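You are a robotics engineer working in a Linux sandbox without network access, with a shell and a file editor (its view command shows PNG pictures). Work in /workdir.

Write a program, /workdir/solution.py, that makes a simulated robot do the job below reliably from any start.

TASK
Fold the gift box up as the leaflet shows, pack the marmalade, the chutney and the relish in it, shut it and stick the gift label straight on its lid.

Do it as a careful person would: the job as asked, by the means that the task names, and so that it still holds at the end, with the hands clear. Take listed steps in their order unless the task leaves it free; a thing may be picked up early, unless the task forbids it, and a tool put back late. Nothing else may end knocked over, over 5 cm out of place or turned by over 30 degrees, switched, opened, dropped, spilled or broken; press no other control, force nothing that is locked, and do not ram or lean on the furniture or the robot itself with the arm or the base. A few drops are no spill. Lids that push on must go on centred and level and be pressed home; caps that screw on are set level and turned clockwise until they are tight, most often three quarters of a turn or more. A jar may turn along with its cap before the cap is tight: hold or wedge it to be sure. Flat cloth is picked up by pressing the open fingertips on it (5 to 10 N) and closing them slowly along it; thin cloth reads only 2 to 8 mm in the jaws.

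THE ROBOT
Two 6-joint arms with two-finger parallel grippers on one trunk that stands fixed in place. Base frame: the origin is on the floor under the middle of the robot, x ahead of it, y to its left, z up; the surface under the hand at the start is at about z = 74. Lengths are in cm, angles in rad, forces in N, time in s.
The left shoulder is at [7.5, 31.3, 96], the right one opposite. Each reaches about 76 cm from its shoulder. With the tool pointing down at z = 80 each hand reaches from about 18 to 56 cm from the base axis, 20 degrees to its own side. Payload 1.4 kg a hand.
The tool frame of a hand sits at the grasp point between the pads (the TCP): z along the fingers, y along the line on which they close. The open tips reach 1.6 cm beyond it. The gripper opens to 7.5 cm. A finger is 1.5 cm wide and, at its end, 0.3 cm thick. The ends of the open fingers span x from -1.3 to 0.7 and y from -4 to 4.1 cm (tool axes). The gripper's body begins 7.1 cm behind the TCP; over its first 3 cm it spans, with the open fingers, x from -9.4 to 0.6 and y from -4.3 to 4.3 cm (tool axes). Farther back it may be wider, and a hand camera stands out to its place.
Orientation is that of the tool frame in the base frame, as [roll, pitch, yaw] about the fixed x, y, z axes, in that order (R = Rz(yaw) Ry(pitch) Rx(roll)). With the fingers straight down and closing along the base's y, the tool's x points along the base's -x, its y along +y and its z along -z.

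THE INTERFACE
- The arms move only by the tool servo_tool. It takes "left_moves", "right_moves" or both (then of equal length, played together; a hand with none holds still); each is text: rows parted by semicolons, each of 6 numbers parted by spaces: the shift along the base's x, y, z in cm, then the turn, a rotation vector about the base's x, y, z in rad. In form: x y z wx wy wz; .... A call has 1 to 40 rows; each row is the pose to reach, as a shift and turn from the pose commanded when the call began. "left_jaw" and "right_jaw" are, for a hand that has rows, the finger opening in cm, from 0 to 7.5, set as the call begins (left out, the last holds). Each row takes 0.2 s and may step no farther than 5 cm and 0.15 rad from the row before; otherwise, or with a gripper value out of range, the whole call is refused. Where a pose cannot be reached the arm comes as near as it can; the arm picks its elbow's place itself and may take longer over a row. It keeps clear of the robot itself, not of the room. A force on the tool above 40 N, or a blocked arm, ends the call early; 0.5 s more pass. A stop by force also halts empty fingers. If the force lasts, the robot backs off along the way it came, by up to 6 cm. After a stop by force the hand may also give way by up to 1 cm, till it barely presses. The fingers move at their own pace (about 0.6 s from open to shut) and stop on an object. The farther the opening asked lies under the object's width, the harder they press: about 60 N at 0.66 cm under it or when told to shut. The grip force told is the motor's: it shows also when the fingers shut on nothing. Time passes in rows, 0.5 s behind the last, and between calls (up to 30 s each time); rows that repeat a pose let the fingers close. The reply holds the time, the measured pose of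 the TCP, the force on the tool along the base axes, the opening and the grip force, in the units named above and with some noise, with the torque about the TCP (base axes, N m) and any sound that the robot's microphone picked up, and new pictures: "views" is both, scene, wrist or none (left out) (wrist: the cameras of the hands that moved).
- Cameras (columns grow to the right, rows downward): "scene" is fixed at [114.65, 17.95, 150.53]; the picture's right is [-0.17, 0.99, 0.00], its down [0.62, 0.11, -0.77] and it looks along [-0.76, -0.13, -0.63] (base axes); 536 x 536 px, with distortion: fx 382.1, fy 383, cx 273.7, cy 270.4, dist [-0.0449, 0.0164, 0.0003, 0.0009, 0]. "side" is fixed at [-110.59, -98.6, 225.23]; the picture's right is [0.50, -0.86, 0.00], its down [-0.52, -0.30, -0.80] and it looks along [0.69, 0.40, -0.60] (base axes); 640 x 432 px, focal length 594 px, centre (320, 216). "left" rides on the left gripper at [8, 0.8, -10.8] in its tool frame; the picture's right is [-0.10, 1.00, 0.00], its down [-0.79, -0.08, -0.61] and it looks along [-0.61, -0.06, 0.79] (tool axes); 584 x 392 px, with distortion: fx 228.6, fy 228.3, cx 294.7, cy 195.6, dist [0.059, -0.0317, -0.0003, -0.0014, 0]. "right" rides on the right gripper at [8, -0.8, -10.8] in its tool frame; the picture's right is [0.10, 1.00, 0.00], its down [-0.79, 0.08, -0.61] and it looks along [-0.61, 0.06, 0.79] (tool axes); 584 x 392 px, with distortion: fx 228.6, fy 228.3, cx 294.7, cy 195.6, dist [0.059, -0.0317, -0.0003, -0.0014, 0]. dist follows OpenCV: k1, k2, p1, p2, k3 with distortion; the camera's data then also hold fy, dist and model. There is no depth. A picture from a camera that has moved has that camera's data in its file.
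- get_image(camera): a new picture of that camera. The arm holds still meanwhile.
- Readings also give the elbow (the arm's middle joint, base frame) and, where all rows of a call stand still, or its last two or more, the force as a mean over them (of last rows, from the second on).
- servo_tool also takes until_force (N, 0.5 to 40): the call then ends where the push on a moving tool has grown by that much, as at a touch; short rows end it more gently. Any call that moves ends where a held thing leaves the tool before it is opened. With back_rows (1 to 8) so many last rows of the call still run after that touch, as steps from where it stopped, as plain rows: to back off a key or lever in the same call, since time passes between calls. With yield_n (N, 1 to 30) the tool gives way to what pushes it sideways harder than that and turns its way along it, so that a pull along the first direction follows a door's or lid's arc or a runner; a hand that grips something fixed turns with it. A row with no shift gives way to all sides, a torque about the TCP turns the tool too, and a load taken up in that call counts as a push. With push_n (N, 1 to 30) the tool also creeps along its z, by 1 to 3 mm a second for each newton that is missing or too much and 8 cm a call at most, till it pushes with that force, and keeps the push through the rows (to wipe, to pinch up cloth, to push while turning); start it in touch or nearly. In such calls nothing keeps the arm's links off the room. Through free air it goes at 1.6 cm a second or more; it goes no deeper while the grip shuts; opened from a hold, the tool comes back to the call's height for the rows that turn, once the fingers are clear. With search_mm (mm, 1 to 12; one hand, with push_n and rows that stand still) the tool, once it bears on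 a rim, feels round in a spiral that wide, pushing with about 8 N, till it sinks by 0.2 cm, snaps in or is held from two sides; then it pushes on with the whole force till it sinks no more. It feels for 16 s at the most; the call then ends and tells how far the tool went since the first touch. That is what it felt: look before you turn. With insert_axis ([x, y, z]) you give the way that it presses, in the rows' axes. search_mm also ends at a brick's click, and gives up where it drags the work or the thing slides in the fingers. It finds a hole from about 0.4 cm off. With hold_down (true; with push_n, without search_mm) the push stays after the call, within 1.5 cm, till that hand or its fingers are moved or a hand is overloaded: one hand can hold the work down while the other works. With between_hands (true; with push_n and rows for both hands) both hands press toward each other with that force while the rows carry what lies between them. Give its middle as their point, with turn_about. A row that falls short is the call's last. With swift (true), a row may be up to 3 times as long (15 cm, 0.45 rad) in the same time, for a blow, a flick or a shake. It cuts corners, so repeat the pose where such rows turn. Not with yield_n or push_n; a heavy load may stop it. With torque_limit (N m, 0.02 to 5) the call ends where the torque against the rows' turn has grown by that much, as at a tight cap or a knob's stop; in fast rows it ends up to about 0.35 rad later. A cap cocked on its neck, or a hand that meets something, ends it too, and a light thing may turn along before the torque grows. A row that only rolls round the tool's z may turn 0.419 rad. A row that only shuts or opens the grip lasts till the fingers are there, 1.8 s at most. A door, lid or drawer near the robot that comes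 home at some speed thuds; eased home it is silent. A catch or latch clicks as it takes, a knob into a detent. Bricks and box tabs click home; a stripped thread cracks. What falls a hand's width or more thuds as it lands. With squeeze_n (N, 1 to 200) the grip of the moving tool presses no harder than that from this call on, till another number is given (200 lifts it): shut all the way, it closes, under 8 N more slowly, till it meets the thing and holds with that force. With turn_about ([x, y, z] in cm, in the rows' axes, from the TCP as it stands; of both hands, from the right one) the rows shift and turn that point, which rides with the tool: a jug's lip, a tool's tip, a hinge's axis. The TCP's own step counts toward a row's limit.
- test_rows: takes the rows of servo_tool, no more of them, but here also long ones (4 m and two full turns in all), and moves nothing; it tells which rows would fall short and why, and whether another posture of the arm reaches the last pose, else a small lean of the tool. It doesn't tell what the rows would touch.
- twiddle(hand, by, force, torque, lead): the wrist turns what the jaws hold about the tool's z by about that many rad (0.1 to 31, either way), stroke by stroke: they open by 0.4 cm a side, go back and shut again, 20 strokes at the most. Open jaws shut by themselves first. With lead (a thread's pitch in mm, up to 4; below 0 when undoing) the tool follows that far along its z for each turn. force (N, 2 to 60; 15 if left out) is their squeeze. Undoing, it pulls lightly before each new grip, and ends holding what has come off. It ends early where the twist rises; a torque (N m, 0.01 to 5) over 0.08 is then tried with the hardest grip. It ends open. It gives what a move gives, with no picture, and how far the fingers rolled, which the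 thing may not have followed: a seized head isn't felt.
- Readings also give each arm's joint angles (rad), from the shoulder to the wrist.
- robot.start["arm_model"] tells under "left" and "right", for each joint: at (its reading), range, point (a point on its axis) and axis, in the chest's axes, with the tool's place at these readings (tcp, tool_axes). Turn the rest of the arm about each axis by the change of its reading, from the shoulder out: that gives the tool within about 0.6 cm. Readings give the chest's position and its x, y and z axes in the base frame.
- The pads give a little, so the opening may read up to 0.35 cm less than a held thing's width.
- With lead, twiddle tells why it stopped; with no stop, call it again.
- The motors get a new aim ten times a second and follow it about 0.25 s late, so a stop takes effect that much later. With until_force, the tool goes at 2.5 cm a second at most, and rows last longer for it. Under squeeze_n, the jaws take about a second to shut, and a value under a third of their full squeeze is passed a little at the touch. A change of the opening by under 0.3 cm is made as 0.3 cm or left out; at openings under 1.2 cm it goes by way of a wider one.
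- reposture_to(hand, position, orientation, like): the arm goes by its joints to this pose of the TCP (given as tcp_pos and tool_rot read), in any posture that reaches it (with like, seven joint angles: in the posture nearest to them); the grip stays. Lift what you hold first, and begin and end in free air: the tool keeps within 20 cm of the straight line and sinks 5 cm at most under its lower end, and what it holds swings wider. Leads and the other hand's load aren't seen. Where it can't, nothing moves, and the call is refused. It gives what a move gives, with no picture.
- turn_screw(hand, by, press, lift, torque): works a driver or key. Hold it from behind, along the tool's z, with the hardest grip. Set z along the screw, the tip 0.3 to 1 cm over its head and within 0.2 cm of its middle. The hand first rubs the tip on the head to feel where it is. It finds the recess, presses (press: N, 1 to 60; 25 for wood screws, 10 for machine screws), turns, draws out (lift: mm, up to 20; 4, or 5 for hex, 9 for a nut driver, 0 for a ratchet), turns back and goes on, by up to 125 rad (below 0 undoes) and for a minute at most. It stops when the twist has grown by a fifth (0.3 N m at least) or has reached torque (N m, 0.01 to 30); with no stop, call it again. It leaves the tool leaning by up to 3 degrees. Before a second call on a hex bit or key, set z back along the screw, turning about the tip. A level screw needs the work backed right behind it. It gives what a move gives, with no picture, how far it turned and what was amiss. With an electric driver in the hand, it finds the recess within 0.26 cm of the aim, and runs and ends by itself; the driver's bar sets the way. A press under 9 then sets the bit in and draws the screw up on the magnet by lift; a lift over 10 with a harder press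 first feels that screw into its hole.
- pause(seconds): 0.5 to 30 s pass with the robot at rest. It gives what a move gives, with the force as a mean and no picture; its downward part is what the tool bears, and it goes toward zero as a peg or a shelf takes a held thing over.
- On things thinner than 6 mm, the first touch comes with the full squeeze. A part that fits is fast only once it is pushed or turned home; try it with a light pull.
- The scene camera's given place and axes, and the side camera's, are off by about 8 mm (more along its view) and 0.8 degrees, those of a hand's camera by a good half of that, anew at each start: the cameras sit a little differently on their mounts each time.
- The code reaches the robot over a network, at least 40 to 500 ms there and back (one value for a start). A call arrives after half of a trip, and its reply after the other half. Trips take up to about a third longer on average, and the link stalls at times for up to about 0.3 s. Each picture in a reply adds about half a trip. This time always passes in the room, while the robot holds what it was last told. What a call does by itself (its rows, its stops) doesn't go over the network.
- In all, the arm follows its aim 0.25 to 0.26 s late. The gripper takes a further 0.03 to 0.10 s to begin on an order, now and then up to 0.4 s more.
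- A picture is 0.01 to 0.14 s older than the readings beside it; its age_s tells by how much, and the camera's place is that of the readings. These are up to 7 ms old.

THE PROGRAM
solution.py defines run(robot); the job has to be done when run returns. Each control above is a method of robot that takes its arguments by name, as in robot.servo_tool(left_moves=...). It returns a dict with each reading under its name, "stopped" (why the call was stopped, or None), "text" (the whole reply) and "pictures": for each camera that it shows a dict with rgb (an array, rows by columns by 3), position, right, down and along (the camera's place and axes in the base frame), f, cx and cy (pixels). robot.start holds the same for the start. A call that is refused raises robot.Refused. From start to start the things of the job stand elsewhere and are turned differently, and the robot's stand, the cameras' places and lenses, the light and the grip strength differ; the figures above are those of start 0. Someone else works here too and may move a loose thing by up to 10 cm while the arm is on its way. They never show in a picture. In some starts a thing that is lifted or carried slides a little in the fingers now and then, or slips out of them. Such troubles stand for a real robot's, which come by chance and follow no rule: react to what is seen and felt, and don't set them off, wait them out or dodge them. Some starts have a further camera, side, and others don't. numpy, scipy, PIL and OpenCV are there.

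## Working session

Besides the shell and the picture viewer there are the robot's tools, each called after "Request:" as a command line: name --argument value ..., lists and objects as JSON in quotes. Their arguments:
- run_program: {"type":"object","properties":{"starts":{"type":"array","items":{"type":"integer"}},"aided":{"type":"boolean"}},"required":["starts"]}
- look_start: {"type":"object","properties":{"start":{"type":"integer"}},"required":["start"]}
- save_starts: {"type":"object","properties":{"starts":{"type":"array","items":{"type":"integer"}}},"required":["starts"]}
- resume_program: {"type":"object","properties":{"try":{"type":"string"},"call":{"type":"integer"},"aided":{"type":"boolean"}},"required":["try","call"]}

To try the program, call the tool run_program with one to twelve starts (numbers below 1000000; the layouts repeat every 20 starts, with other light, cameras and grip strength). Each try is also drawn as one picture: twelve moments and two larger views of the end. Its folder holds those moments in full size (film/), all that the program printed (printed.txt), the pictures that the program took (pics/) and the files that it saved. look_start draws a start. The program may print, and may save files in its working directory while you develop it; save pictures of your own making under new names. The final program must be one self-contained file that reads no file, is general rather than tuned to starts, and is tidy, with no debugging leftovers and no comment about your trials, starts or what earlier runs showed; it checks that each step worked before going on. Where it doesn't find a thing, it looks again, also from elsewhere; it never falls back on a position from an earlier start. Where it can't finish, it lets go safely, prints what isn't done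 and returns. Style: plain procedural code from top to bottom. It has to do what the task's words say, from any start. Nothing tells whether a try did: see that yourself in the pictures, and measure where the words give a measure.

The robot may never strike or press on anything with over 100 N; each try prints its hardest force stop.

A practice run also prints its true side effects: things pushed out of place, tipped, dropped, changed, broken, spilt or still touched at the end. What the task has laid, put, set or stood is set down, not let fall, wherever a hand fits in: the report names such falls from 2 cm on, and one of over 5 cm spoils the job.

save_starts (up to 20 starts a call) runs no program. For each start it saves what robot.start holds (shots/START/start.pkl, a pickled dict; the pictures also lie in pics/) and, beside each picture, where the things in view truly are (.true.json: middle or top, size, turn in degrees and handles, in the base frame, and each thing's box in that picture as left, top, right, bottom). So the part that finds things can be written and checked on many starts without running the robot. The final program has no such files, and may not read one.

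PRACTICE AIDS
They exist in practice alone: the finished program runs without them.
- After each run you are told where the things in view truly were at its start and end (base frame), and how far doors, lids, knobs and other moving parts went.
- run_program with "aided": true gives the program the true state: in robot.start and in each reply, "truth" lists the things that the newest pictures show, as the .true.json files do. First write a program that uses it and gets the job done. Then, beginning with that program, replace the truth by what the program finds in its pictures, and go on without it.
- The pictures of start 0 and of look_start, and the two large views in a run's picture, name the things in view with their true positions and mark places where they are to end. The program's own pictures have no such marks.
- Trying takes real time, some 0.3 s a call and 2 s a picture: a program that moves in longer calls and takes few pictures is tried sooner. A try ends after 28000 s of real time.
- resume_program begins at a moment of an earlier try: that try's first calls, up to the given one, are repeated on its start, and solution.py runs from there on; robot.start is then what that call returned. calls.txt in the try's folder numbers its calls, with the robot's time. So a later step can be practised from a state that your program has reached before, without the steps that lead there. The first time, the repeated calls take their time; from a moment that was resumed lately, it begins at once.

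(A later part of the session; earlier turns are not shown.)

```bash
cd /workdir && cat src/a_kin.py src/b_box.py
```

```text
"""Folds the gift box, packs the three jars, shuts the lid and sticks the label on it."""
import re
from collections import namedtuple
from contextlib import suppress
from copy import deepcopy
from functools import lru_cache, partial
from itertools import groupby

import cv2
import numpy as np
from scipy.optimize import least_squares
from scipy.spatial.distance import cdist
from scipy.spatial.transform import Rotation

DEG = np.pi / 180
TABLE = 74.0
SIDE = {'left': 1, 'right': -1}
EX, EY, EZ = np.eye(3)
ZERO = np.zeros(3)
S = {}  # what is known of the robot and of the things on the table


class Trouble(Exception):
    """A step could not be done."""


# ---------------------------------------------------------------- poses

def unit(v):
    return np.asarray(v, float) / np.linalg.norm(v, axis=-1, keepdims=True)


def wrap(angle):
    return (angle + np.pi) % (2 * np.pi) - np.pi


def turn(axis, angle):
    """Rotation matrix, or a stack of them, about a unit axis."""
    angle = np.asarray(angle, float)[..., None, None]
    K = np.array([[0, -axis[2], axis[1]], [axis[2], 0, -axis[0]], [-axis[1], axis[0], 0]])
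    return np.eye(3) + np.sin(angle) * K + (1 - np.cos(angle)) * (K @ K)


def rotvec(v):
    return cv2.Rodrigues(np.asarray(v, float))[0]


def logrot(R):
    return Rotation.from_matrix(R).as_rotvec()


def pose(R, p):
    T = np.zeros(np.broadcast_shapes(np.shape(R)[:-2], np.shape(p)[:-1]) + (4, 4))
    T[..., :3, :3], T[..., :3, 3], T[..., 3, 3] = R, p, 1
    return T


def shift(p):
    return pose(np.eye(3), p)


def on_table(x, y, yaw):
    return pose(turn(EZ, yaw), [x, y, TABLE])


def heading(T):
    return np.arctan2(T[1, 0], T[0, 0])


def inv(T):
    return pose(T[:3, :3].T, -T[:3, :3].T @ T[:3, 3])


def apply(T, points):
    points = np.asarray(points, float)
    if T.ndim == 2:
        return (points.reshape(-1, 3) @ T[:3, :3].T + T[:3, 3]).reshape(points.shape)
    return points @ np.swapaxes(T[..., :3, :3], -1, -2) + (T[..., None, :3, 3] if points.ndim > 1 else T[..., :3, 3])


def nudge(T, x):
    return T @ pose(rotvec(x[3:]), x[:3])


def placed(R, p, point):
    """The pose with axes R that has its own point at p."""
    return pose(R, p - R @ np.asarray(point, float))


# ---------------------------------------------------------------- the arms' kinematics

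DOWN = np.diag([-1., 1., -1.])
TIP = np.array([0, 0, 1.6])
Q_LOW = np.array([-2.583, -1.536, 0.035, -1.536, 0.035, -2.059])
Q_HIGH = np.array([3.019, 2.059, 3.054, 1.536, 3.107, 2.059])
AXES = {hand: [-s * EZ, EY, EY, EY, s * EZ, -s * EX] for hand, s in SIDE.items()}
MASSES = [(1, 1.24, [0, 0, 13.2]), (2, 0.85, [12.2, 0, 5.4]), (3, 0.46, [5.8, 0, 3]), (4, 0.35, [3.5, 0, 0]), (5, 0.75, [9, 0, 0])]
STIFFNESS = np.array([8000., 8000, 8000, 1000, 1000, 1000])  # N cm per rad


def links(hand, q):
    """Frames of the six joints and of the tool."""
    places = [[6, 30 * SIDE[hand], 96], [2, 0, 0], [0, 0, 26.4], [24.5, 0, 6], [7.4, 0, 0], [0, 0, 0]]
    frames = [S[hand]['base']]
    for j, zero in enumerate([0, 0, np.pi / 2, 0, np.pi / 2, 0]):
        frames.append(frames[-1] @ pose(turn(AXES[hand][j], q[..., j] - zero), places[j]))
    return frames[1:] + [frames[-1] @ pose(turn(EY, np.pi / 2), [16.63, 0, -4.4])]


def fk(hand, q):
    return links(hand, q)[-1]


def ik(hand, T):
    """Joint angles for tool poses, and the least margin to a limit (below 0: out of reach)."""
    s, T = SIDE[hand], inv(S[hand]['base']) @ T
    x, y, z = np.moveaxis(apply(T, [-4.4, 0, -16.63]) - [6, 30 * s, 96], -1, 0)
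    yaw = np.arctan2(y, x)
    R = turn(EZ, -yaw) @ T[..., :3, :3] @ turn(EY, -np.pi / 2)
    pitch = wrap(np.arctan2(-R[..., 2, 0], R[..., 0, 0]) - np.pi / 2) + np.pi / 2
    aside = np.arcsin(np.clip(R[..., 1, 0], -1, 1))
    R = turn(EZ, -aside) @ turn(EY, -pitch) @ R
    roll = np.arctan2(R[..., 2, 1], R[..., 1, 1])
    out, up = np.hypot(x, y) - 2 - 7.4 * np.cos(pitch), z + 7.4 * np.sin(pitch)
    upper, fore, span = 26.4, np.hypot(24.5, 6), np.hypot(out, up)
    bend = np.arccos(np.clip((span ** 2 - upper ** 2 - fore ** 2) / (2 * upper * fore), -1, 1))
    shoulder = np.arctan2(out, up) - np.arctan2(fore * np.sin(bend), upper + fore * np.cos(bend))
    elbow = bend + np.arctan2(6, 24.5)
    q = np.stack([-s * yaw, shoulder, elbow, pitch - shoulder - elbow + np.pi / 2, np.pi / 2 + s * aside, -s * roll], -1)
    return q, np.minimum(np.minimum(q - Q_LOW, Q_HIGH - q).min(-1), (upper + fore - span) / 10)


def give(hand, q, force, point):
    """How far the joints give when a point of the tool pushes with a force."""
    frames = links(hand, q)
    at = (frames[6][..., :3, :3] @ np.asarray(point)[..., None])[..., 0] + frames[6][..., :3, 3]
    torques = [(np.cross(at - T[..., :3, 3], force) * (T[..., :3, :3] @ axis)).sum(-1) for T, axis in zip(frames, AXES[hand])]
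    return np.stack(torques, -1) / STIFFNESS


def gravity(hand, q):
    """Torques of the arm's own weight, in N m."""
    frames, torques = links(hand, q), np.zeros(6)
    for k, mass, middle in MASSES:
        for j in range(1, k + 1):
            axis, arm = frames[j][:3, :3] @ AXES[hand][j], apply(frames[k], middle) - frames[j][:3, 3]
            torques[j] += 0.0981 * mass * (arm[0] * axis[1] - arm[1] * axis[0])
    return torques


# ---------------------------------------------------------------- the blank
# The box's frame: x from the front wall to the back wall, y to the left, z up from the table.

CARD = 0.28
Panel = namedtuple('Panel', 'parent hinge out corners')  # as it lies flat: a point of its crease, the way from there, its outline


def whole(half):
    return half + [(x, -y) for x, y in half[::-1] if y]


def cut_blank():
    panels = {'base': (None, (0, 0), EX, whole([(-5.65, 9.82), (5.65, 9.82)])),
              'front': ('base', (-5.65, 0), -EX, whole([(-12.1, 9.49), (-5.65, 9.49)])),
              'back': ('base', (5.65, 0), EX, whole([(5.65, 9.49), (12.13, 9.49)])),
              'lid': ('back', (12.13, 0), EX, whole([(12.13, 8.72), (23.13, 8.72)])),
              'tuck': ('lid', (23.13, 0), EX, whole([(23.13, 8.25), (26.9, 8.25), (27.9, 7.98), (28.63, 7.25), (28.9, 6.25)]))}
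    ear = [(6.1, 9.49), (6.1, 14.25), (6.5, 14.67), (10.27, 14.67), (11.78, 12.1), (11.9, 9.49)]
    wing = [(12.4, 8.72), (12.85, 10.45), (13.9, 11.93), (15.4, 13.15), (17.1, 14.25), (20.42, 14.25), (22.4, 8.72)]
    for side, s in SIDE.items():
        for name, parent, x, corners in [('front ear', 'front', -5.65, [(-x, y) for x, y in ear[::-1]]), ('back ear', 'back', 5.65, ear), ('wing', 'lid', 12.13, wing),
                                         ('outer', 'base', 0, [(-5.77, 9.82), (-5.77, 16.33), (5.77, 16.33), (5.77, 9.82)]),
                                         ('top', side + ' outer', 0, [(-5.39, 16.33), (-5.39, 17), (5.39, 17), (5.39, 16.33)]),
                                         ('inner', side + ' top', 0, [(-5.39, 17), (-5.09, 23.2), (5.09, 23.2), (5.39, 17)])]:
            panels[side + ' ' + name] = (parent, (x, s * corners[0][1]), s * EY, [(x, s * y) for x, y in corners[::s]])
    return {name: Panel(parent, np.r_[hinge, CARD / 2], out, np.array(corners)) for name, (parent, hinge, out, corners) in panels.items()}


PANELS = cut_blank()


@lru_cache(4096)
def hinged(name, degrees):
    panel = PANELS[name]
    return placed(turn([panel.out[1], -panel.out[0], 0], degrees * DEG), panel.hinge, panel.hinge)


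def panel_frames(changes=None):
    """For each panel, the pose that takes it from the flat blank to where it is; changes may give other folds (degrees) and another 'box' pose."""
    folds = {**S['folds'], 'box': S['box'], **(changes or {})}
    frames = {None: folds['box']}
    for name, panel in PANELS.items():
        frames[name] = frames[panel.parent] @ hinged(name, folds[name])
    del frames[None]
    return frames


def crease(name, changes=None):
    """Frame on a panel's crease: x along the unfolded panel, y along the crease, z to the side that it folds to."""
    panel = PANELS[name]
    return panel_frames(changes)[panel.parent] @ pose(np.array([panel.out, np.cross(EZ, panel.out), EZ]).T, panel.hinge)


def lying(least=0.97):
    """The panels that are about level."""
    return tuple(name for name, frame in panel_frames().items() if abs(frame[2, 2]) > least)


def folded(degrees):
    return turn(-EY, np.asarray(degrees) * DEG)


def edge_normals(corners):
    along = unit(np.roll(corners, -1, 0) - corners)
    return np.c_[-along[:, 1], along[:, 0]]


def outside(corners, points):
    """About how far points lie outside a convex, clockwise outline."""
    normals = edge_normals(corners)
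    beyond = normals @ np.reshape(points[..., :2], (-1, 2)).T - (corners * normals).sum(1)[:, None]
    return beyond.max(0).reshape(points.shape[:-1])


def panel_length(name):
    return ((PANELS[name].corners - PANELS[name].hinge[:2]) @ PANELS[name].out[:2]).max()


def roll(side):
    """How far a side's inner wall is turned against its outer wall."""
    return S['folds'][side + ' top'] + S['folds'][side + ' inner']


def locked(side):
    return S[side]['clicked'] and S['folds'][side + ' outer'] > 75


def shut():
    return bool(S['folds']['lid'] > 78)


def fast(name):
    """Whether a crease that is hard to see is held at a right angle by the locked sides."""
    side = name.split()[0]
    return all(map(locked, SIDE)) if name in ('front', 'back') else side in SIDE and locked(side) and name.endswith(('ear', 'top', 'inner'))


def rest_after(name, degrees):
    """Where a panel springs back to from an angle."""
    return max(S['folds'][name], 0.58 * (degrees - 14)) if degrees >= 0 else min(S['folds'][name], 0.58 * (degrees + 14))


def resistance(name, degrees, farthest=None):
    """The torque, in N cm, with which a crease resists being held at an angle, also on the way back from a farther one; it softens as it takes a set."""
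    panel, rest = PANELS[name], rest_after(name, farthest or degrees)
    return np.ptp(panel.corners @ panel.out[1::-1]) * (np.interp(abs(rest), [0, 27], [0.073, 0.0125]) * (degrees - rest) + 0.08 * np.sign(degrees - (farthest or rest)))


def note_fold(name, degrees):
    S['folds'][name] = rest_after(name, degrees)


# ---------------------------------------------------------------- room to move

def balls(xs, ys, zs, radius, margin):
    return [(x, y, z, radius, margin) for x in xs for y in ys for z in zs]


FINGER = np.array(balls([-.3, .3], [.15], [1.35], .3, .2) + balls([-1.1, -.4, .2], [.2], [.5], .4, .25) + balls([-2, -1, .1], [.35], [-.6], .5, .3)
                  + balls([-3.1, -1.6, -.1], [.5], [-1.9], .7, .4) + balls([-4.4, -2.4, -.4], [.85], [-3.3], 1, .5)
                  + balls([-6.6, -4.6, -2.6, -.7], [1.25], [-4.9], 1.3, .6) + balls([-8.2, -5.7, -3.2, -.9], [1.4], [-6.4], 1.6, .7))
PALM = np.array(balls([-8, -5.6, -3.2, -.9], [-2.9, 0, 2.9], [-7.4], 1.7, .7) + balls([-4.4], [0], [-10.5, -13.5, -16.6], 3.3, .9)
                + balls([0, 2, 4, 6], [0], [-12.4], 1.2, .9) + balls([8.6], [0], [-11.8], 2.1, .9))
WRIST = np.array([(3.7, 0, 1, 3.6, 1.2), (3.2, 0, 6.5, 3.8, 1.2), (7.4, 0, 6.5, 4.1, 1.2)])
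FOREARM = np.array([(0, 0, 0, 6.5, 1.2), (4.5, 0, 5, 5.2, 1.2), (24.5, 0, 6, 4.5, 1.2)] + balls([8, 12, 16, 20], [0], [6], 3.8, 1.2))
LOAD = np.array([(-4.4, 0, -12, 3.1, 1)])  # while the hand is empty, this ball lies within it
RADII, MARGINS = np.concatenate([FINGER, FINGER, PALM, LOAD, WRIST, FOREARM])[:, 3:].T
ON_FINGER = np.arange(len(RADII)) < 2 * len(FINGER)
ON_CAMERA = 2 * len(FINGER) + len(PALM) - 1
BULKY = (RADII > 0.9) | (RADII < 0.35)
Block = namedtuple('Block', 'pose low high')
TRUNK = [Block(np.eye(4), [-8, -43, 80], [17, 43, 86]), Block(np.eye(4), [-5, -5, 80], [5, 5, 200])]

# A tool pose, the jaws' opening, the push and the tool's point that gives it, the folds that differ there and the panels that the fingers may touch.
Step = namedtuple('Step', 'pose jaw force point folds touch', defaults=(0, ZERO, TIP, None, ()))


def other(hand):
    return 'left' if hand == 'right' else 'right'


def body(hand, q, jaw):
    """Middles of the balls that cover the arm from its elbow on."""
    frames = links(hand, q)
    finger = FINGER[:, :3] + np.multiply.outer(jaw, EY / 2)[..., None, :]
    parts = [(6, finger), (6, finger * [1, -1, 1]), (6, PALM[:, :3]), (6, [S[hand]['load']]), (3, WRIST[:, :3]), (2, FOREARM[:, :3])]
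    return np.concatenate([apply(frames[k], points) for k, points in parts], -2)


def block_distance(block, points):
    points = np.moveaxis(apply(inv(block.pose), points), -1, 0)
    beyond = np.array([np.maximum(low - part, part - high) for part, low, high in zip(points, block.low, block.high)])
    return np.sqrt((np.maximum(beyond, 0) ** 2).sum(0)) + np.minimum(beyond.max(0), 0)


def panel_distance(name, frame, points):
    points = apply(inv(frame), points)
    return np.hypot(np.maximum(outside(PANELS[name].corners, points), 0), points[..., 2] - CARD / 2) - CARD / 2


def arms_gap(middles, others):
    these = middles[..., BULKY, :]
    gaps = (cdist(others[BULKY], these.reshape(-1, 3)) - RADII[BULKY, None]).min(0)
    return (gaps.reshape(these.shape[:-1]) - RADII[BULKY]).min(-1)


def bodies(hand, step):
    """The arm's balls as they truly are and as they are commanded, and the least margin to a joint's limit."""
    q, margin = ik(hand, step.pose)
    middles = body(hand, q, step.jaw)
    q = q - S[hand]['offset'] + (give(hand, q, step.force, step.point) if np.any(step.force) else 0)
    aimed = apply(inv(S[hand]['base']), body(hand, q, step.jaw))
    return middles, aimed, np.minimum(margin, np.minimum(q - Q_LOW, Q_HIGH - q).min(-1))


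def arms_slack(these, those):
    return np.minimum(arms_gap(these[0], those[0]) - 1.5, arms_gap(these[1], those[1]) - 2.5)


def card_slack(middles, frames, touch):
    gaps = [panel_distance(name, frame, middles) + (name in touch) * ON_FINGER * 9 for name, frame in frames.items()]
    return (np.min(gaps, 0) - RADII - MARGINS).min(-1)


def slack(hand, step, alone=False):
    """Room to spare, in cm, for a step or a stack of like steps; below 0 the arm is too near to something or to a limit."""
    middles, aimed, margin = bodies(hand, step)
    gaps = np.min([middles[..., 2] - TABLE + 0.6 * ON_FINGER] + [block_distance(block, middles) - S['caution'] for block in S['blocks'].values()], 0)
    own = np.linalg.norm(aimed[..., ON_CAMERA, None, :] - aimed[..., -len(FOREARM):, :], axis=-1) - RADII[ON_CAMERA] - FOREARM[:, 3]
    borne = 1 - outside(S['table'], step.pose[..., :3, 3]) + 999 * (np.asarray(step.force)[..., 2] > -5)
    return np.min([(gaps - RADII - MARGINS).min(-1), borne, card_slack(middles, panel_frames(step.folds), step.touch), 20 * margin - 1 - S['caution'], own.min(-1) - 0.5]
                  + [(block_distance(block, points) - RADII).min(-1) - 0.8 - S['caution'] for block in TRUNK for points in (middles, aimed)]
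                  + ([] if alone else [arms_slack((middles, aimed), S[other(hand)]['body'])]), 0)


def slack_of_reachable(hand, step, wanted=True, alone=False):
    spare = np.full(len(step.pose), -9.0)
    able = wanted & (ik(hand, step.pose)[1] > 0.04)
    if able.any():
        parts = [np.asarray(part)[able] if np.ndim(part) > plain else part for part, plain in zip(step, (2, 0, 1, 1))]
        spare[able] = slack(hand, Step(*parts, *step[4:]), alone)
    return spare


def tightness(spare):
    return np.exp(-2 * np.maximum(spare, -8))


def rate(hand, plans, alone):
    """The room that each of several plans with like steps has at each step; alone leaves the other arm aside."""
    spare = [np.zeros(len(plans))]
    for steps in zip(*plans):
        stack = Step(*(np.array(part) for part in list(zip(*steps))[:4]), *steps[0][4:])
        spare.append(slack_of_reachable(hand, stack, spare[-1] > -2, alone))
    return np.array(spare[1:])


def joint_distance(a, b):
    return np.linalg.norm((a - b) * [40, 40, 35, 25, 20, 10], axis=-1)


def joint_line(a, b, spacing):
    return np.linspace(a, b, int(joint_distance(a, b) / spacing) + 2)[1:]


def find_way(hand, start, goal, jaw):
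    """Joint angles to pass through on a free way: two random trees are grown till they meet, and the corners are cut."""
    def spare(q):
        return slack(hand, Step(fk(hand, q), jaw))
    ends = [(q, spare(q) - 0.15) for q in (start, goal)]

    def free(a, b):
        q = joint_line(a, b, 1.0)
        return (spare(q) >= np.min([np.minimum(room + 0.06 * joint_distance(q, end), 1.0) for end, room in ends], 0)).all()
    if free(start, goal):
        return [goal]
    chance = np.random.default_rng(0)
    trees = [[[start]], [[goal]]]
    for count in range(3000):
        tree, far_tree = trees[count % 2], trees[1 - count % 2]
        branch = tree[chance.integers(len(tree))]
        size = chance.choice([2, 5, 10])
        T = fk(hand, branch[-1])
        q, margin = ik(hand, pose(rotvec(chance.normal(0, 0.03 * size, 3)) @ T[:3, :3], T[:3, 3] + size * (chance.normal(0, 0.7, 3) + 0.6 * EZ)))
        if margin < 0.1 or not free(branch[-1], q):
            continue
        tree.append(branch + [q])
        for far in sorted(far_tree, key=lambda far: joint_distance(far[-1], q))[:3]:
            if free(q, far[-1]):
                way = (tree[-1] + far[::-1])[::-1 if count % 2 else 1]
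                short, at = [], 0
                while at < len(way) - 1:
                    at = next(k for k in range(len(way) - 1, at, -1) if k == at + 1 or free(way[at], way[k]))
                    short.append(way[at])
                return short
    raise Trouble('the %s hand finds no free way' % hand)
```

```bash
cd /workdir && cat src/g_fold.py
```

```text
# ---------------------------------------------------------------- ways to fold

def attitudes():
    """Tool axes spread evenly from pointing down to pointing level."""
    k = np.arange(170) + 0.5
    tilt, toward = np.arccos(1 - k / 170), k * np.pi * (3 - 5 ** 0.5)
    return (turn(EZ, toward[:, None]) @ turn(EY, tilt[:, None]) @ turn(EZ, np.arange(0, 360, 15) * DEG - toward[:, None]) @ DOWN).reshape(-1, 3, 3)


ATTITUDES = attitudes()
STEEP = ATTITUDES[ATTITUDES[:, 2, 2] < -0.72][::5]
NAIL = np.array([0, 0, 1.35])
ON_BASE = [(x, y) for x in (-3.5, 0, 3.5) for y in (1, 4.5, 8)]
ON_FLAP = [(x, y) for x in (-4.5, -2, 1, 4) for y in (14.5, 15.7)]


def presses(hand, spots, scenes, force, level=CARD):
    """Poses in which the shut fingers press on spots of level card and are clear of everything in all scenes, and their room."""
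    spots, axes = np.repeat([[x, y, level + 0.3] for x, y in spots], len(STEEP), 0), np.tile(STEEP, (len(spots), 1, 1))
    poses = placed(axes, apply(S['box'], spots), NAIL)
    spare = slack_of_reachable(hand, Step(poses, 0, -force * EZ, touch=lying()), alone=True)
    spots, poses, spare = (part[spare > -0.3] for part in (spots, poses, spare))
    middles, now = body(hand, ik(hand, poses)[0], 0), panel_frames()
    for changes in scenes:
        moved = {name: frame for name, frame in panel_frames(changes).items() if not np.allclose(frame, now[name])}
        if 'box' in changes:
            step = Step(placed(poses[:, :3, :3], apply(changes['box'], spots), NAIL), 0, -force * EZ, TIP, changes, lying())
            spare = np.minimum(spare, slack_of_reachable(hand, step, spare > -0.3, True))
        elif moved:
            spare = np.minimum(spare, card_slack(middles, moved, ()))
    if not (spare > -0.3).any():
        raise Trouble('the %s hand has no room to hold the box' % hand)
    return Step(poses[spare > -0.3], 0, -force * EZ), spare[spare > -0.3]


def best_plans(hand, plans, costs, purpose, alone=True):
    spare = rate(hand, plans, alone)
    costs = tightness(spare).max(0) + tightness(spare).mean(0) + costs + 0.1 * S['retry'] * np.random.default_rng(S['retry']).random(len(plans))
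    chosen(hand, plans, spare, costs, purpose)
    if spare.min(0).max() < -0.4:
        raise Trouble('the %s hand has no room to %s' % (hand, purpose))
    return [(plans[k], costs[k]) for k in np.argsort(costs) if spare[:, k].min() >= -0.4][:12]


def cheapest(choices, *planners):
    """The choice for which the best plans of all planners together cost least."""
    costs = {}
    for choice in choices:
        with suppress(Trouble):
            costs[choice] = sum(planner(choice)[1] for planner in planners)
    return min(costs, key=costs.get, default=choices[0])


def hold_for(hand, rated, spots, force=18, level=CARD):
    """Picks the plan for a hand and the place of the other hand that go together best, holds the box down there and takes the hand to its start."""
    holder, scenes = other(hand), [step.folds for step in rated[0][0] if step.folds]
    if min(box_room(S['box'][None], changes) for changes in scenes) < min(0.3, box_room(S['box'][None]) - 0.1):
        raise Trouble('the card has no room to be folded')
    holds, spare = presses(holder, [(x, y * SIDE[holder]) for x, y in spots], scenes[::-1], force, level)
    balls = bodies(holder, holds)
    stays = (np.abs(holds.pose - S[holder]['goal'].pose) < [0.05, 0.05, 0.05, 0.5]).all((1, 2)) & S[holder]['holding']
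    room = np.array([np.min([arms_slack(balls, bodies(hand, step)) for step in steps[::-2]], 0) for steps, _ in rated])
    spin = np.array([np.max([abs(np.cross(apply(step.pose, step.point) - apply(holds.pose, TIP), step.force)[:, 2]) for step in steps], 0) for steps, _ in rated])
    costs = 0.03 * spin + 0.04 * np.linalg.norm(apply(holds.pose, TIP) - S['box'][:3, 3], axis=1) + tightness(spare) + 3 * tightness(room / 5) + 0.7 * holds.pose[:, 2, 2] - stays + 99 * (room < 0) + [[cost] for _, cost in rated]
    plan, hold = np.unravel_index(costs.argmin(), costs.shape)
    say('hold', holder, min(spare[hold], room[plan, hold]), Step(holds.pose[hold]), rated[plan][0][1])
    if room[plan, hold] < 0:
        raise Trouble('the hands have no room side by side')
    T, steps = holds.pose[hold], rated[plan][0]
    goals = {one: way for one, way, idle in [(holder, [Step(shift(2 * EZ) @ T)], stays[hold]), (hand, steps, S[hand]['laden'] or S[hand]['goal'] is steps[0])] if not idle}
    if goals:
        approach(goals)
    if holder in goals:
        move({holder: [Step(T), Step(T, force=holds.force)]}, pace=0.7, rest=0)
        S[holder]['holding'] = True
    return steps


def slide_box(target, force=7):
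    """Slides the blank over the table under the fingertips of both hands."""
    start = S['box']
    scenes = [{'box': between(start, target, t)} for t in np.linspace(0.24, 1.2, 5)]  # the card creeps back under the fingers
    ways = {}
    for hand, s in SIDE.items():
        spots = [(x, s * y) for x in (-3.5, 0, 3.5) for y in ((7, 12, 15) if S['folds'][hand + ' outer'] < 5 else (6.5,))] + [(9, s * 12), (18, s * 12)] * bool(S['folds']['back'] + S['folds']['lid'] < 6)
        holds, spare = presses(hand, spots, scenes, force, LABEL_SEAT[2] if shut() else CARD)
        inmost = (s * apply(inv(start), bodies(hand, holds)[1])[..., 1] - RADII)[:, :-len(FOREARM)].min(1)
        T = holds.pose[np.argmin(tightness(spare) + tightness(inmost / 4) + 0.7 * holds.pose[:, 2, 2])]
        places = [apply(box @ inv(start) @ T, NAIL) for box in [start] + [scene['box'] for scene in scenes]]
        rub = [(0.38 + 0.15 * shut()) * force * (b - a) / (np.linalg.norm(b - a) + 0.05) for a, b in zip(places, places[1:])]
        ways[hand] = [Step(T), Step(T, force=-force * EZ)] + [Step(placed(T[:3, :3], p, NAIL), force=f - force * EZ) for p, f in zip(places, rub[:1] + rub)]
    approach({hand: [Step(shift(2 * EZ) @ way[0].pose)] for hand, way in ways.items()})
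    move(ways, pace=0.6)
    move({hand: [S[hand]['goal']._replace(force=S[hand]['goal'].force + lag(hand) * [1.3, 1.3, 0])] for hand in SIDE})
    for hand in SIDE: probe(hand, "slide")
    note_box(target)
    move({hand: [Step(way[-1].pose), Step(shift(2.5 * EZ) @ way[-1].pose)] for hand, way in ways.items()}, rest=0)


def across(frame, tilt, lean, flip):
    """Tool axes that close across a crease: tilted in the sense of the fold, and leaning along the crease."""
    return frame[:3, :3] @ folded(tilt) @ turn(EX, lean * DEG) @ turn(EZ, flip * np.pi / 2) @ DOWN


def pad_end(lean, flip, half):
    """The lowest point of a pad; half is its distance from the jaws' middle toward the panel's free edge."""
    return np.array([0.6 * np.sign(lean * flip), -flip * half, 1.6])


def pinch_up(hand, name, places):
    """Starts a fold in a panel that lies on the table: one fingertip stands before the edge, the other behind the crease; they close, and the hand tips over."""
    frame, rest, length = crease(name), S['folds'][name] * DEG, panel_length(name)
    span = length * np.cos(rest)
    jaw, tilt = min(7.5, span + 1.2), 37 - S['folds'][name] * ('inner' in name)
    touch, gap = lying(0.8), (jaw - span) / 2 + (0, 0, 0.3, -0.15)[S['retry'] % 4]

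    def plan(place, lean, flip):
        heel, toe = pad_end(lean, flip, -jaw / 2), pad_end(lean, flip, jaw / 2)

        def step(point, out, height, tilt, down=0):
            return Step(placed(across(frame, tilt, lean, flip), apply(frame, [out, place, height - CARD / 2]), point), jaw, -down * EZ, point, None, touch)
        return [step(toe, span + gap + 0.2, 2 + length * np.sin(rest), -4), step(toe, span + gap, 1, -4), step(toe, span + gap, 0, -4), step(toe, span + gap, 0, -4, 5),
                *(step(heel, span + gap - jaw, *part) for part in [(CARD, -2.5, 15), (0.4, tilt / 2, 18), (0.4, tilt, 15), (1, tilt), (4.4, tilt / 2)])]
    choices = [(place, lean, flip) for place in places for lean in range(-30, 31, 6) for flip in (1, -1)]
    steps = best_plans(hand, [plan(*choice) for choice in choices], [0.0007 * lean ** 2 for _, lean, _ in choices], 'pinch the ' + name)[0][0]
    approach({hand: steps})
    miss = ZERO
    for _ in range(4):
        move({hand: [step._replace(pose=shift(miss) @ step.pose) for step in steps[1:4]]}, pace=0.4, rest=0)
        log('toe', -frame[:3, :3].T @ (lag(hand) - miss))
        if abs((lag(hand) - miss) @ frame[:3, 0]) < 0.22:
            break
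        miss = miss + 0.8 * (lag(hand) - miss) * [1, 1, 0]
    toe, heel = steps[3].point, steps[4].point
    stand = placed(steps[4].pose[:3, :3], [*apply(where(hand), toe)[:2], TABLE], toe)
    move({hand: [Step(stand, jaw, -20 * EZ, (2 * heel + toe) / 3)]}, pace=0.3)
    set_jaw(hand, span - 0.6, 1, squeeze_n=12)
    heel = heel * [1, opening(hand) / jaw, 1]
    foot = np.minimum(apply(where(hand), heel), [np.inf, np.inf, TABLE + 0.4])
    move({hand: [step._replace(pose=placed(step.pose[:3, :3], foot, heel), jaw=span - 0.6, point=heel) for step in steps[5:7]]}, rest=0)
    log('gaps %.2f %.2f foot %.2f' % (2 * abs(heel[1]), opening(hand), apply(inv(frame), foot)[0]))
    set_jaw(hand, 7.5, squeeze_n=200)
    move({hand: [step._replace(jaw=7.5) for step in steps[7:]]}, pace=1.5, spin=0.08, rest=0)
    note_fold(name, S['folds'][name] + tilt)


def scoop(name, stance, jaw, tilt, angle, push=1, out=0, up=0):
    """The step in which the outer finger of the open hand bears on a panel's edge or, once the panel leans away, on its back."""
    place, lean, flip = stance
    frame, length = crease(name), panel_length(name)
    depth = np.interp(angle, [55, 85, 120], [np.clip((length * np.sin(S['folds'][name] * DEG) - 0.35) / np.cos(tilt * DEG), 0.3, 1.8), 2.4, 1.8])
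    tip = folded(angle) @ [length, place, -CARD / 2] - depth * folded(max(angle, 90 + tilt)) @ EX + out * EX + up * folded(tilt) @ EZ
    force = push * frame[:3, :3] @ folded(angle) @ [-np.interp(angle - tilt, [30, 70], [3, 0]), 0, resistance(name, angle) / np.hypot(*tip[::2])]
    point = pad_end(lean, flip, jaw / 2)
    return Step(placed(across(frame, tilt, lean, flip), apply(frame, tip), point), jaw, force, point, {name: angle}, lying() + (name,))


def scoop_to(name, stance, jaw, first, last, end):
    rest = S['folds'][name]
    return ([scoop(name, stance, jaw, first, rest, 0, out, up) for out, up in [(1, 2.5), (1, 0), (0.1, 0)]]
            + [scoop(name, stance, jaw, np.interp(angle, [60, 90], [first, last]), angle) for angle in np.linspace(rest, end, int((end - rest) / 14) + 2)])


def stances(places, most=33):
    return [(place, lean, flip) for place in places for lean in np.linspace(-most, most, 7) for flip in (1, -1)]


def sweep_over(hand, name, places, end):
    """Folds a panel whose edge is off the table far over, and lets it come back gently."""
    rest = rest_after(name, end)

    def plan(stance, first, last):
        back = [scoop(name, stance, 3.5, last, rest + part * (end - rest), part) for part in (0.75, 0.5, 0.25)]
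        return scoop_to(name, stance, 3.5, first, last, end) + back + [scoop(name, stance, 3.5, last, rest, 0, 1, up) for up in (0, 5)]
    choices = [(stance, first, last) for stance in stances(places) for first, last in [(-8, 0), (-15, -15), (-22, -10), (-30, -15)]]
    steps = hold_for(hand, best_plans(hand, [plan(*choice) for choice in choices], [0.006 * abs(stance[1]) + 0.05 * first for stance, first, _ in choices], 'fold the ' + name), ON_BASE)
    low = [step for step in steps[1:-5] if step.folds[name] < max(65, S['folds'][name] + 1)]
    move({hand: low}, pace=0.4)
    follow(hand, steps[1 + len(low):-5] + steps[-6:-5], pace=0.5); show(hand)
    move({hand: steps[-5:]}, rest=0)
    note_fold(name, end)


def take_up(hand, name, places, course, spots=None):
    """Raises a panel whose edge is off the table till the fingers can grip it, and carries it through a list of folds."""
    upright = panel_frames({name: 90})[name]

    def plan(stance, first):
        grip = scoop(name, stance, 4.5, 0, 90, 0, 2.1)

        def carried(folds, jaw=0, back=0):
            T = panel_frames(folds)[name] @ inv(upright) @ grip.pose @ shift([0, 0, -back])
            return Step(T, jaw, carrying_force(folds, name, T[:3, 3]) * (jaw == 0), ZERO, folds, grip.touch)
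        return (scoop_to(name, stance, 4.5, first, 0, 90) + [scoop(name, stance, 1.5, 0, 90)] + [carried(folds) for folds in [{name: 90}] + course]
                + [carried(course[-1], 3.5), carried(course[-1], 3.5, 3.5)])
    choices = [(stance, first) for stance in stances(places) for first in (-22, -15, -8, -1)]
    rated = best_plans(hand, [plan(*choice) for choice in choices], [0.004 * abs(stance[1]) + 0.04 * first for stance, first in choices], 'raise the ' + name)
    split = -len(course) - 2
    steps = hold_for(hand, [(steps[:split] if spots else steps, cost) for steps, cost in rated], ON_BASE)
    steps = next(whole for whole, _ in rated if whole[0] is steps[0])
    move({hand: steps[1:split - 4]}, pace=0.4, rest=0)
    follow(hand, steps[split - 4:split - 1] + steps[split - 2:split - 1], pace=0.4)
    move({hand: [steps[split - 1]]}, pace=0.4, rest=0)
    set_jaw(hand, 0, 1); probe(hand, 'grip')
    S[hand]['laden'] = True
    if spots:
        hold_for(hand, [(steps[split - 1:], 0)], spots)
    move({hand: steps[split:-2]}); show(hand)
    S[hand]['laden'] = False
    set_jaw(hand, 3.5, 1)
    S['folds'].update(course[-1])
    move({hand: steps[-2:]}, rest=0)


def carrying_force(folds, held, point):
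    """The push at a point of the held panel that keeps the first of the folds against its crease, with a little pull away from the crease."""
    name = next(iter(folds))
    frame, torque = crease(name, folds), resistance(name, folds[name])
    if name != held:
        point, torque = crease(held, folds)[:3, 3], torque - resistance(held, folds[held], 90)
    arm = apply(inv(frame), point) * [1, 0, 1]
    return frame[:3, :3] @ (np.cross(-EY, arm) * torque / (arm @ arm) + unit(arm))


def attitude_chain(spares):
    """The cheapest smooth chain of attitudes through stations; each of spares gives the room at its station for the attitudes wanted."""
    turns = np.zeros((len(ATTITUDES), 1))
    chains, costs, least = np.zeros((1, 0), int), np.zeros(1), np.full(1, 9.0)
    for spare_at in spares:
        spare = spare_at(turns.min(1) < 0.5)
        total = costs + np.where(turns < 0.5, 2 * turns ** 2, 1e9)
        kept = np.argsort(total.min(1) + tightness(spare))[:np.clip((spare > -1).sum(), 1, 300)]
        before = total.argmin(1)[kept]
        chains, costs, least = np.c_[chains[before], kept], total[kept, before] + tightness(spare[kept]), np.minimum(least[before], spare[kept])
        turns = np.arccos(np.clip((ATTITUDES.reshape(-1, 9) @ ATTITUDES[kept].reshape(-1, 9).T - 1) / 2, -1, 1))
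    best = np.argmin(costs + len(spares) * tightness(least))
    return least[best], ATTITUDES[chains[best]]


def push_plan(hand, name, end, course, alone=True):
    """The start, the way there and the way back for a fingertip that folds an upright panel. For each angle, course gives the point of the flat blank on whose back it bears, and the other folds that yield meanwhile."""
    rest, back = S['folds'][name], rest_after(name, end)
    angles, sense = np.linspace(rest, end, int(abs(end - rest) / 18) + 2), np.sign(end - rest)

    def step(finger, R, angle, torque=0, gap=0):
        point, folds = course(angle)
        touched = min(PANELS, key=lambda panel: outside(PANELS[panel].corners, np.array(point)))
        T, radius = panel_frames({name: angle, **folds})[touched], (point - PANELS[name].hinge[:2]) @ PANELS[name].out[:2]
        reach = 0.3 + np.abs(T[:3, 2] @ R)[..., :2] @ [0.3, 0.15 * (finger == 0)]
        nail = NAIL + 2.65 * finger * EY
        at = apply(T, [*point, CARD / 2]) - np.multiply.outer(reach + gap + CARD / 2, sense * T[:3, 2])
        return Step(placed(R, np.maximum(at, [-np.inf, -np.inf, TABLE + 1.4]), nail), 5 * abs(finger), torque / radius * T[:3, 2], nail, {name: angle, **folds}, () if gap else (touched,))

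    def room(finger, angle, gap, wanted):
        spare = slack_of_reachable(hand, step(finger, ATTITUDES, angle, gap=gap), wanted, alone)
        spare, bearing, folds = np.minimum(spare, 4 * spare), step(finger, ATTITUDES, angle), course(angle)[1]
        for sway in [{fold: folds[fold] + off} for fold in folds for off in (-7, 7)] or [{}]:
            spare = np.minimum(spare, slack_of_reachable(hand, bearing._replace(folds={name: angle, **sway}), spare > -0.25, alone))
        return spare
    plans = []
    for finger in (0, 1, -1):
        plans.append(attitude_chain([partial(room, finger, angle, np.interp(angle, [50, 110], [1.5, 0.8])) for angle in angles]) + (finger,))
        if plans[-1][0] > 0.1:
            break
    spare, chain, finger = max(plans, key=lambda plan: plan[0])
    steps = [step(finger, R, angle, resistance(name, angle)) for R, angle in zip(chain, angles)]
    say('push %d' % finger, hand, spare, steps[0], steps[len(steps) // 2], steps[-1])
    if spare < -0.4:
        raise Trouble('the %s hand has no room to fold the %s' % (hand, name))
    way = [(R, angle) for R, angle in zip(chain, angles) if sense * (angle - back) > -18][::-1]
    return (step(finger, chain[0], rest, gap=1.5), steps,
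            [step(finger, R, angle, sense * max(sense * resistance(name, angle, end), 0)) for R, angle in way] + [step(finger, *way[-1], gap=0.8)])


def push_over(hand, name, end, course):
    start, forth, back = push_plan(hand, name, end, course)
    hold_for(hand, [([start] + forth, 0)], ON_BASE + [(0, 13)])
    move({hand: forth}, pace=0.6, rest=2); show(hand)
    move({hand: back}, spin=0.06, rest=0)
    note_fold(name, end)


def fold_ear(hand, name):
    """The finger bears low and far out, for a new crease is stiffer than the wall's; the wall first rises under the push and then sags."""
    wall = PANELS[name].parent
    rest, now, most = S['folds'][name], S['folds'][wall], min(S['most'][wall], 77)
    risen = np.interp(rest, [0, 20, 40], [0.7 * most + 0.3 * now + 9, now + 6, now])

    def course(angle):
        lean = np.interp((angle - rest) / (157 - rest), [0, 0.15, 0.5, 1], [now, risen, risen - 3, min(now, most - 15)])
        return (PANELS[wall].hinge[0] + PANELS[wall].out[0] * np.interp(angle, [0, 60], [2.25, 2.5]), np.interp(angle, [60, 110], [13.5, 13]) * SIDE[hand]), {wall: lean}
    if locked(other(hand)):
        carry_box(other(hand), S['box'])
        push_held(hand, name, 157, [course(90)[0]])
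    else:
        push_over(hand, name, 157, course)


def push_back_wall(hand):
    push_over(hand, 'back', 146, lambda _: ((11, 6 * SIDE[hand]), {}))


def raise_side(hand):
    """Slips a finger under the front edge of a side's inner wall and swings the whole side up, without bending it any further."""
    outer, inner, s = hand + ' outer', hand + ' inner', SIDE[hand]
    jaw, end = 5.5, 94

    def plan(tilt, yaw):
        R = S['box'][:3, :3] @ turn(EZ, -s * yaw * DEG) @ turn(EY, -tilt * DEG) @ turn(EZ, s * np.pi / 2) @ DOWN

        def step(angle, bend=0, ahead=0.6, up=0):
            folds = {outer: angle, inner: S['folds'][inner] + bend}
            edge = apply(panel_frames(folds)[inner], [-5.15, s * np.interp(angle, [0, 60], [22, 21]), 0])
            point = np.array([0.6, -np.sign(R[2, 1]) * jaw / 2, 1.6 - np.interp(angle, [20, 60], [under / -R[2, 2], 2.4])])
            return Step(placed(R, edge + S['box'][:3, :3] @ [ahead, 0, up], point), jaw, ZERO, point, folds, (inner,))
        return ([step(start, 0, -2, 3), step(start, 0, -2), step(start)] + [step(angle, 16) for angle in np.linspace(start + 5, end, 7)]
                + [step(angle, 8) for angle in (70, 55)] + [step(38), step(36, 0, -3)])
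    start, under = S['folds'][outer], np.clip(apply(panel_frames()[inner], [0, s * 22, 0])[2] - TABLE - 0.6 - 0.15 * (S['retry'] % 2), 0.25, 1.5)
    choices = [(tilt, yaw) for tilt in (42, 47, 52) for yaw in range(-24, 25, 8)]
    rated = best_plans(hand, [plan(*choice) for choice in choices], [0.01 * abs(yaw) - 0.02 * tilt for tilt, yaw in choices], 'raise its side')
    steps = hold_for(hand, rated, ON_BASE)
    for k in range(1, 10, 2):
        move({hand: steps[k:k + 2]}, pace=0.5)
    show(hand)
    move({hand: steps[11:]}, pace=0.5)
    note_fold(outer, end - 12)


def pull_side_up(hand):
    """Raises a side by a grip on its inner wall, when that has become too limp to lift it."""
    take_up(hand, hand + ' inner', (-1, 0, 1), [{hand + ' outer': a, hand + ' inner': b} for a, b in [(20, 70), (50, 45), (80, 20), (94, 10), (70, 25), (50, 35)]])


def wall_grip(name, stance, angle, jaw, out=0, down=0):
    """The step in which the fingers reach over a wall from its top."""
    place, lean, flip = stance
    frame, double = crease(name), name.endswith('outer')
    tip = apply(frame, folded(angle) @ [3.3 + out, place, 0.33 * double])
    return Step(placed(across(frame, angle - 90, lean, flip), tip, TIP), jaw, -down * EZ, TIP, {name: angle}, tuple(panel for panel in PANELS if panel.split()[0] == name.split()[0] and 'wing' not in panel))


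def carry_box(hand, target):
    """Takes the box by the finished wall on the hand's side, slides it to a pose and keeps hold of it there."""
    start = S['box']

    def plan(stance):
        steps = [wall_grip(hand + ' outer', stance, 90, *part) for part in [(4, 5), (4, 0), (0, 0, 1.5)]]
        return steps + [steps[-1]._replace(pose=box @ inv(start) @ steps[-1].pose, folds={'box': box}) for box in (between(start, target, t) for t in (0.33, 0.67, 1))]
    choices = stances((-2, 0, 2), 42)
    steps = best_plans(hand, [plan(stance) for stance in choices], [0.005 * abs(stance[1]) for stance in choices], 'take the box')[0][0]
    approach({hand: steps})
    move({hand: steps[1:2]})
    set_jaw(hand, 0, 1, squeeze_n=30)
    S[hand]['clicked'] = not S['robot'] or 0.4 < opening(hand) < 1.6; probe(hand, 'wall')
    check(S[hand]['clicked'], 'no finished wall is in the hand')
    move({hand: steps[2:] + [steps[-1]._replace(force=-7 * EZ)]})
    note_box(target)


def ear_hold(hand):
    """Steps that lay a finger's back edge across the back ear of the hand's side and draw the back wall upright by it, till the other finger bears on the front ear."""
    ears, s = (hand + ' back ear', hand + ' front ear'), SIDE[hand]

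    def plan(lean, swing):
        R = across(crease('front'), 0, s * lean, -s) @ turn(unit([1, 0, -1]), s * swing * DEG)
        jaw = 2.8 * np.cos(swing * DEG) - 1
        edge = np.array([-1.8, -s * (jaw / 2 + 0.3), 0.25])

        def step(part, down=0, ahead=0, inward=0, height=0):
            folds = {name: S['folds'][name] + part * (end - S['folds'][name]) for name, end in [('back', 92), (ears[0], 90)]}
            at = apply(panel_frames(folds)[ears[0]], [10.9, 13.6 * s, CARD / 2])
            return Step(placed(R, at + height * EZ, edge), jaw, S['box'][:3, :3] @ [-ahead, -s * inward, -down], edge, {**folds, 'front': 90, 'lid': min(S['folds']['lid'], -1)}, ears)
        return [step(0, height=2.5), step(0), step(0, 7)] + [step(part, 7, 1.5) for part in (0.2, 0.4, 0.6, 0.8, 1)] + [step(1, 8, 4.5), step(1, 17, 1, 1.5)]
    choices = [(lean, swing) for lean in range(18, 43, 6) for swing in (0, 10, 20, 30)]
    return best_plans(hand, [plan(*choice) for choice in choices], [0.01 * (swing - lean) for lean, swing in choices], 'hold the walls up')[0][0]


def hold_walls_up(hand):
    """Sets the front and back walls upright and keeps them so with one hand."""
    helper, drawing = other(hand), ear_hold(hand)
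    rest = S['folds']['front']
    plans = [[wall_grip('front', stance, *part) for part in [(rest, 4.5, 5), (rest, 4.5), (91, 0), (91, 3), (91, 3, 5)]] for stance in stances((3 * SIDE[hand], 4.5 * SIDE[hand]))]
    room = np.array([min(arms_slack(bodies(helper, steps[k]), bodies(hand, drawing[-1])) for k in (2, 4)) for steps in plans])
    steps = best_plans(helper, plans, 3 * tightness(room / 3), 'take the front wall')[0][0]
    approach({helper: steps})
    move({helper: steps[1:2]})
    set_jaw(helper, 0, 1, squeeze_n=30)
    move({helper: steps[2:3]})
    S['folds']['front'] = 90
    travel({hand: drawing})
    move({hand: drawing[1:3]}, pace=0.4); probe(hand, 'landed')
    move({hand: drawing[3:]}, pace=0.4); probe(hand, 'drawn')
    S['folds'].update({'back': 90, hand + ' back ear': 90})
    set_jaw(helper, 3, 1, squeeze_n=200)
    move({helper: steps[4:]}, rest=0)


def roll_over(hand):
    """Takes the half-raised side between the open fingers from outside, pushes it upright and turns its inner wall down. Then the hand grips both walls and leans inward, which shears the inner one down till its tabs click."""
    outer, top, inner = (hand + part for part in (' outer', ' top', ' inner'))
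    frame, touch = crease(outer), (outer, top, inner, hand + ' front ear', hand + ' back ear')
    bent, firm = np.interp(roll(hand), [35, 90], [0, 1]), locked(other(hand))
    clear = apply(inv(frame) @ panel_frames()[inner], [0, 20.2 * SIDE[hand], -1.6]) + [3.1 + 2.5 * bent, 0, -3.1 - bent]

    def plan(first, last, lean, flip):
        def step(out, height, tilt, jaw, wall=90, rolled=180, push=0, down=0):
            point, place = np.array([0, -flip * max(jaw, 0.95) / 2, 1.6]), np.interp(rolled, [110, 140], [first, last])
            folds = {outer: wall, top: rolled / 2, inner: rolled / 2} if wall else None
            return Step(placed(across(frame, tilt, lean, flip), apply(frame, [out, place, height]), point), jaw, -push * frame[:3, 0] - down * EZ, point, folds, touch if wall else ())
        return [step(*clear[::2], -45, 4.4, 0, 0), step(5.5, 4.6 - bent, -45, 4.4, 70, 25, 1), step(2.8, 5 - bent, -45, 4.4, 82, 25, 1.5), step(0.9, 5.1 - bent / 2, -42, 4.4, 90, 50, 3, 2),
                step(0.5, 5 - bent / 2, -25, 4.4, 90, 85, 2.5, 2), step(0.4, 4.6 - bent / 2, -10, 4.4, 90, 110, 2, 3), step(0.4, 3.5, -4, 4.4, 90, 140, 1.5, 4), step(0.14, 3.7, 0, 0, down=2),
                step(0.35, 5.5, 0, 1.4), step(0.14, 5.5, 0, 0)] + [step(0.14, 5.2, tilt, 0, down=9) for tilt in (18, 25 + 7 * firm)] + [step(0.6, 5.5, 4, 2), step(1.2, 6, 0, 4), step(1.2, 9, 0, 4)]
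    choices = [(first, last, lean, flip) for first, last in [(0, 0), (0, 1.5), (0, -1.5), (1, -1), (-1, 1)] for lean in range(-42, 43, 6) for flip in (1, -1)]
    steps = best_plans(hand, [plan(*choice) for choice in choices], [0.004 * abs(lean) + 0.03 * abs(first - last) for first, last, lean, _ in choices], 'roll its side over', firm)[0][0]
    S[hand]['clicked'] = False
    travel({hand: steps})
    move({hand: steps[1:7]}, pace=0.4); show(hand)
    check(lag(hand)[2] > -2.2, 'the fingers are caught on top of the wall')
    move({hand: steps[7:8]}, rest=3); probe(hand)
    if firm:
        park(other(hand))
    for _ in range(7):
        for step in steps[8:12]:
            move({hand: [step]}, rest=1 + 2 * (step.jaw != S[hand]['goal'].jaw)); probe(hand)
        if S[hand]['clicked']:
            break
    show(hand)
    play(hand, steps[12:], spin=0.05, rest=0)
    S[hand]['clicked'] |= S['folds'][outer] > 80 or not S['robot']
    S['folds'].update(steps[-1].folds)


def raise_back(hand):
    """Takes the lid's flap, and by it swings the lid and the back wall as far over as there is room."""
    course = [dict(back=a, tuck=b) for a, b in [(20, 70), (50, 45), (80, 20), (110, -10), (142, -48), (153, -60), (130, -35), (105, -15), (85, 0)]]
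    course = [folds for folds in course if S['folds']['back'] < folds['back'] < 150 or folds['back'] > 150 and box_room(S['box'][None], folds) > 0.3]
    take_up(hand, 'tuck', SIDE[hand] * np.array([0, 3, 5.5]), course, ON_FLAP)
    S['folds'].update(back=68, lid=8, tuck=-16)


def push_held(hand, name, end, points, act=play):
    """Bends a panel while the other hand has hold of the box, at the first of the points where there is room."""
    try:
        start, forth, back = push_plan(hand, name, end, lambda _: (points[0], {}), False)
    except Trouble:
        if not points[1:]:
            raise
        return push_held(hand, name, end, points[1:], act)
    travel({hand: [start]})
    follow(hand, forth + forth[-1:], act, pace=0.6); show(hand)
    act(hand, back, spin=0.06, rest=0)
    note_fold(name, end)


def close_side(hand):
    """Rolls a half-raised side over the ears, while the other hand keeps the walls upright and the box in its place."""
    holder = other(hand)
    if locked(holder):
        carry_box(holder, S['box'])
    else:
        hold_walls_up(holder)
    if S['folds']['lid'] > -8:
        push_held(hand, 'lid', -50, [(21.5, place * SIDE[holder]) for place in (6, 3, 0)])
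    survey([hand])
    check(min(S['folds']['front'], S['folds']['back']) > 80, 'the walls are not upright')
    roll_over(hand)
```

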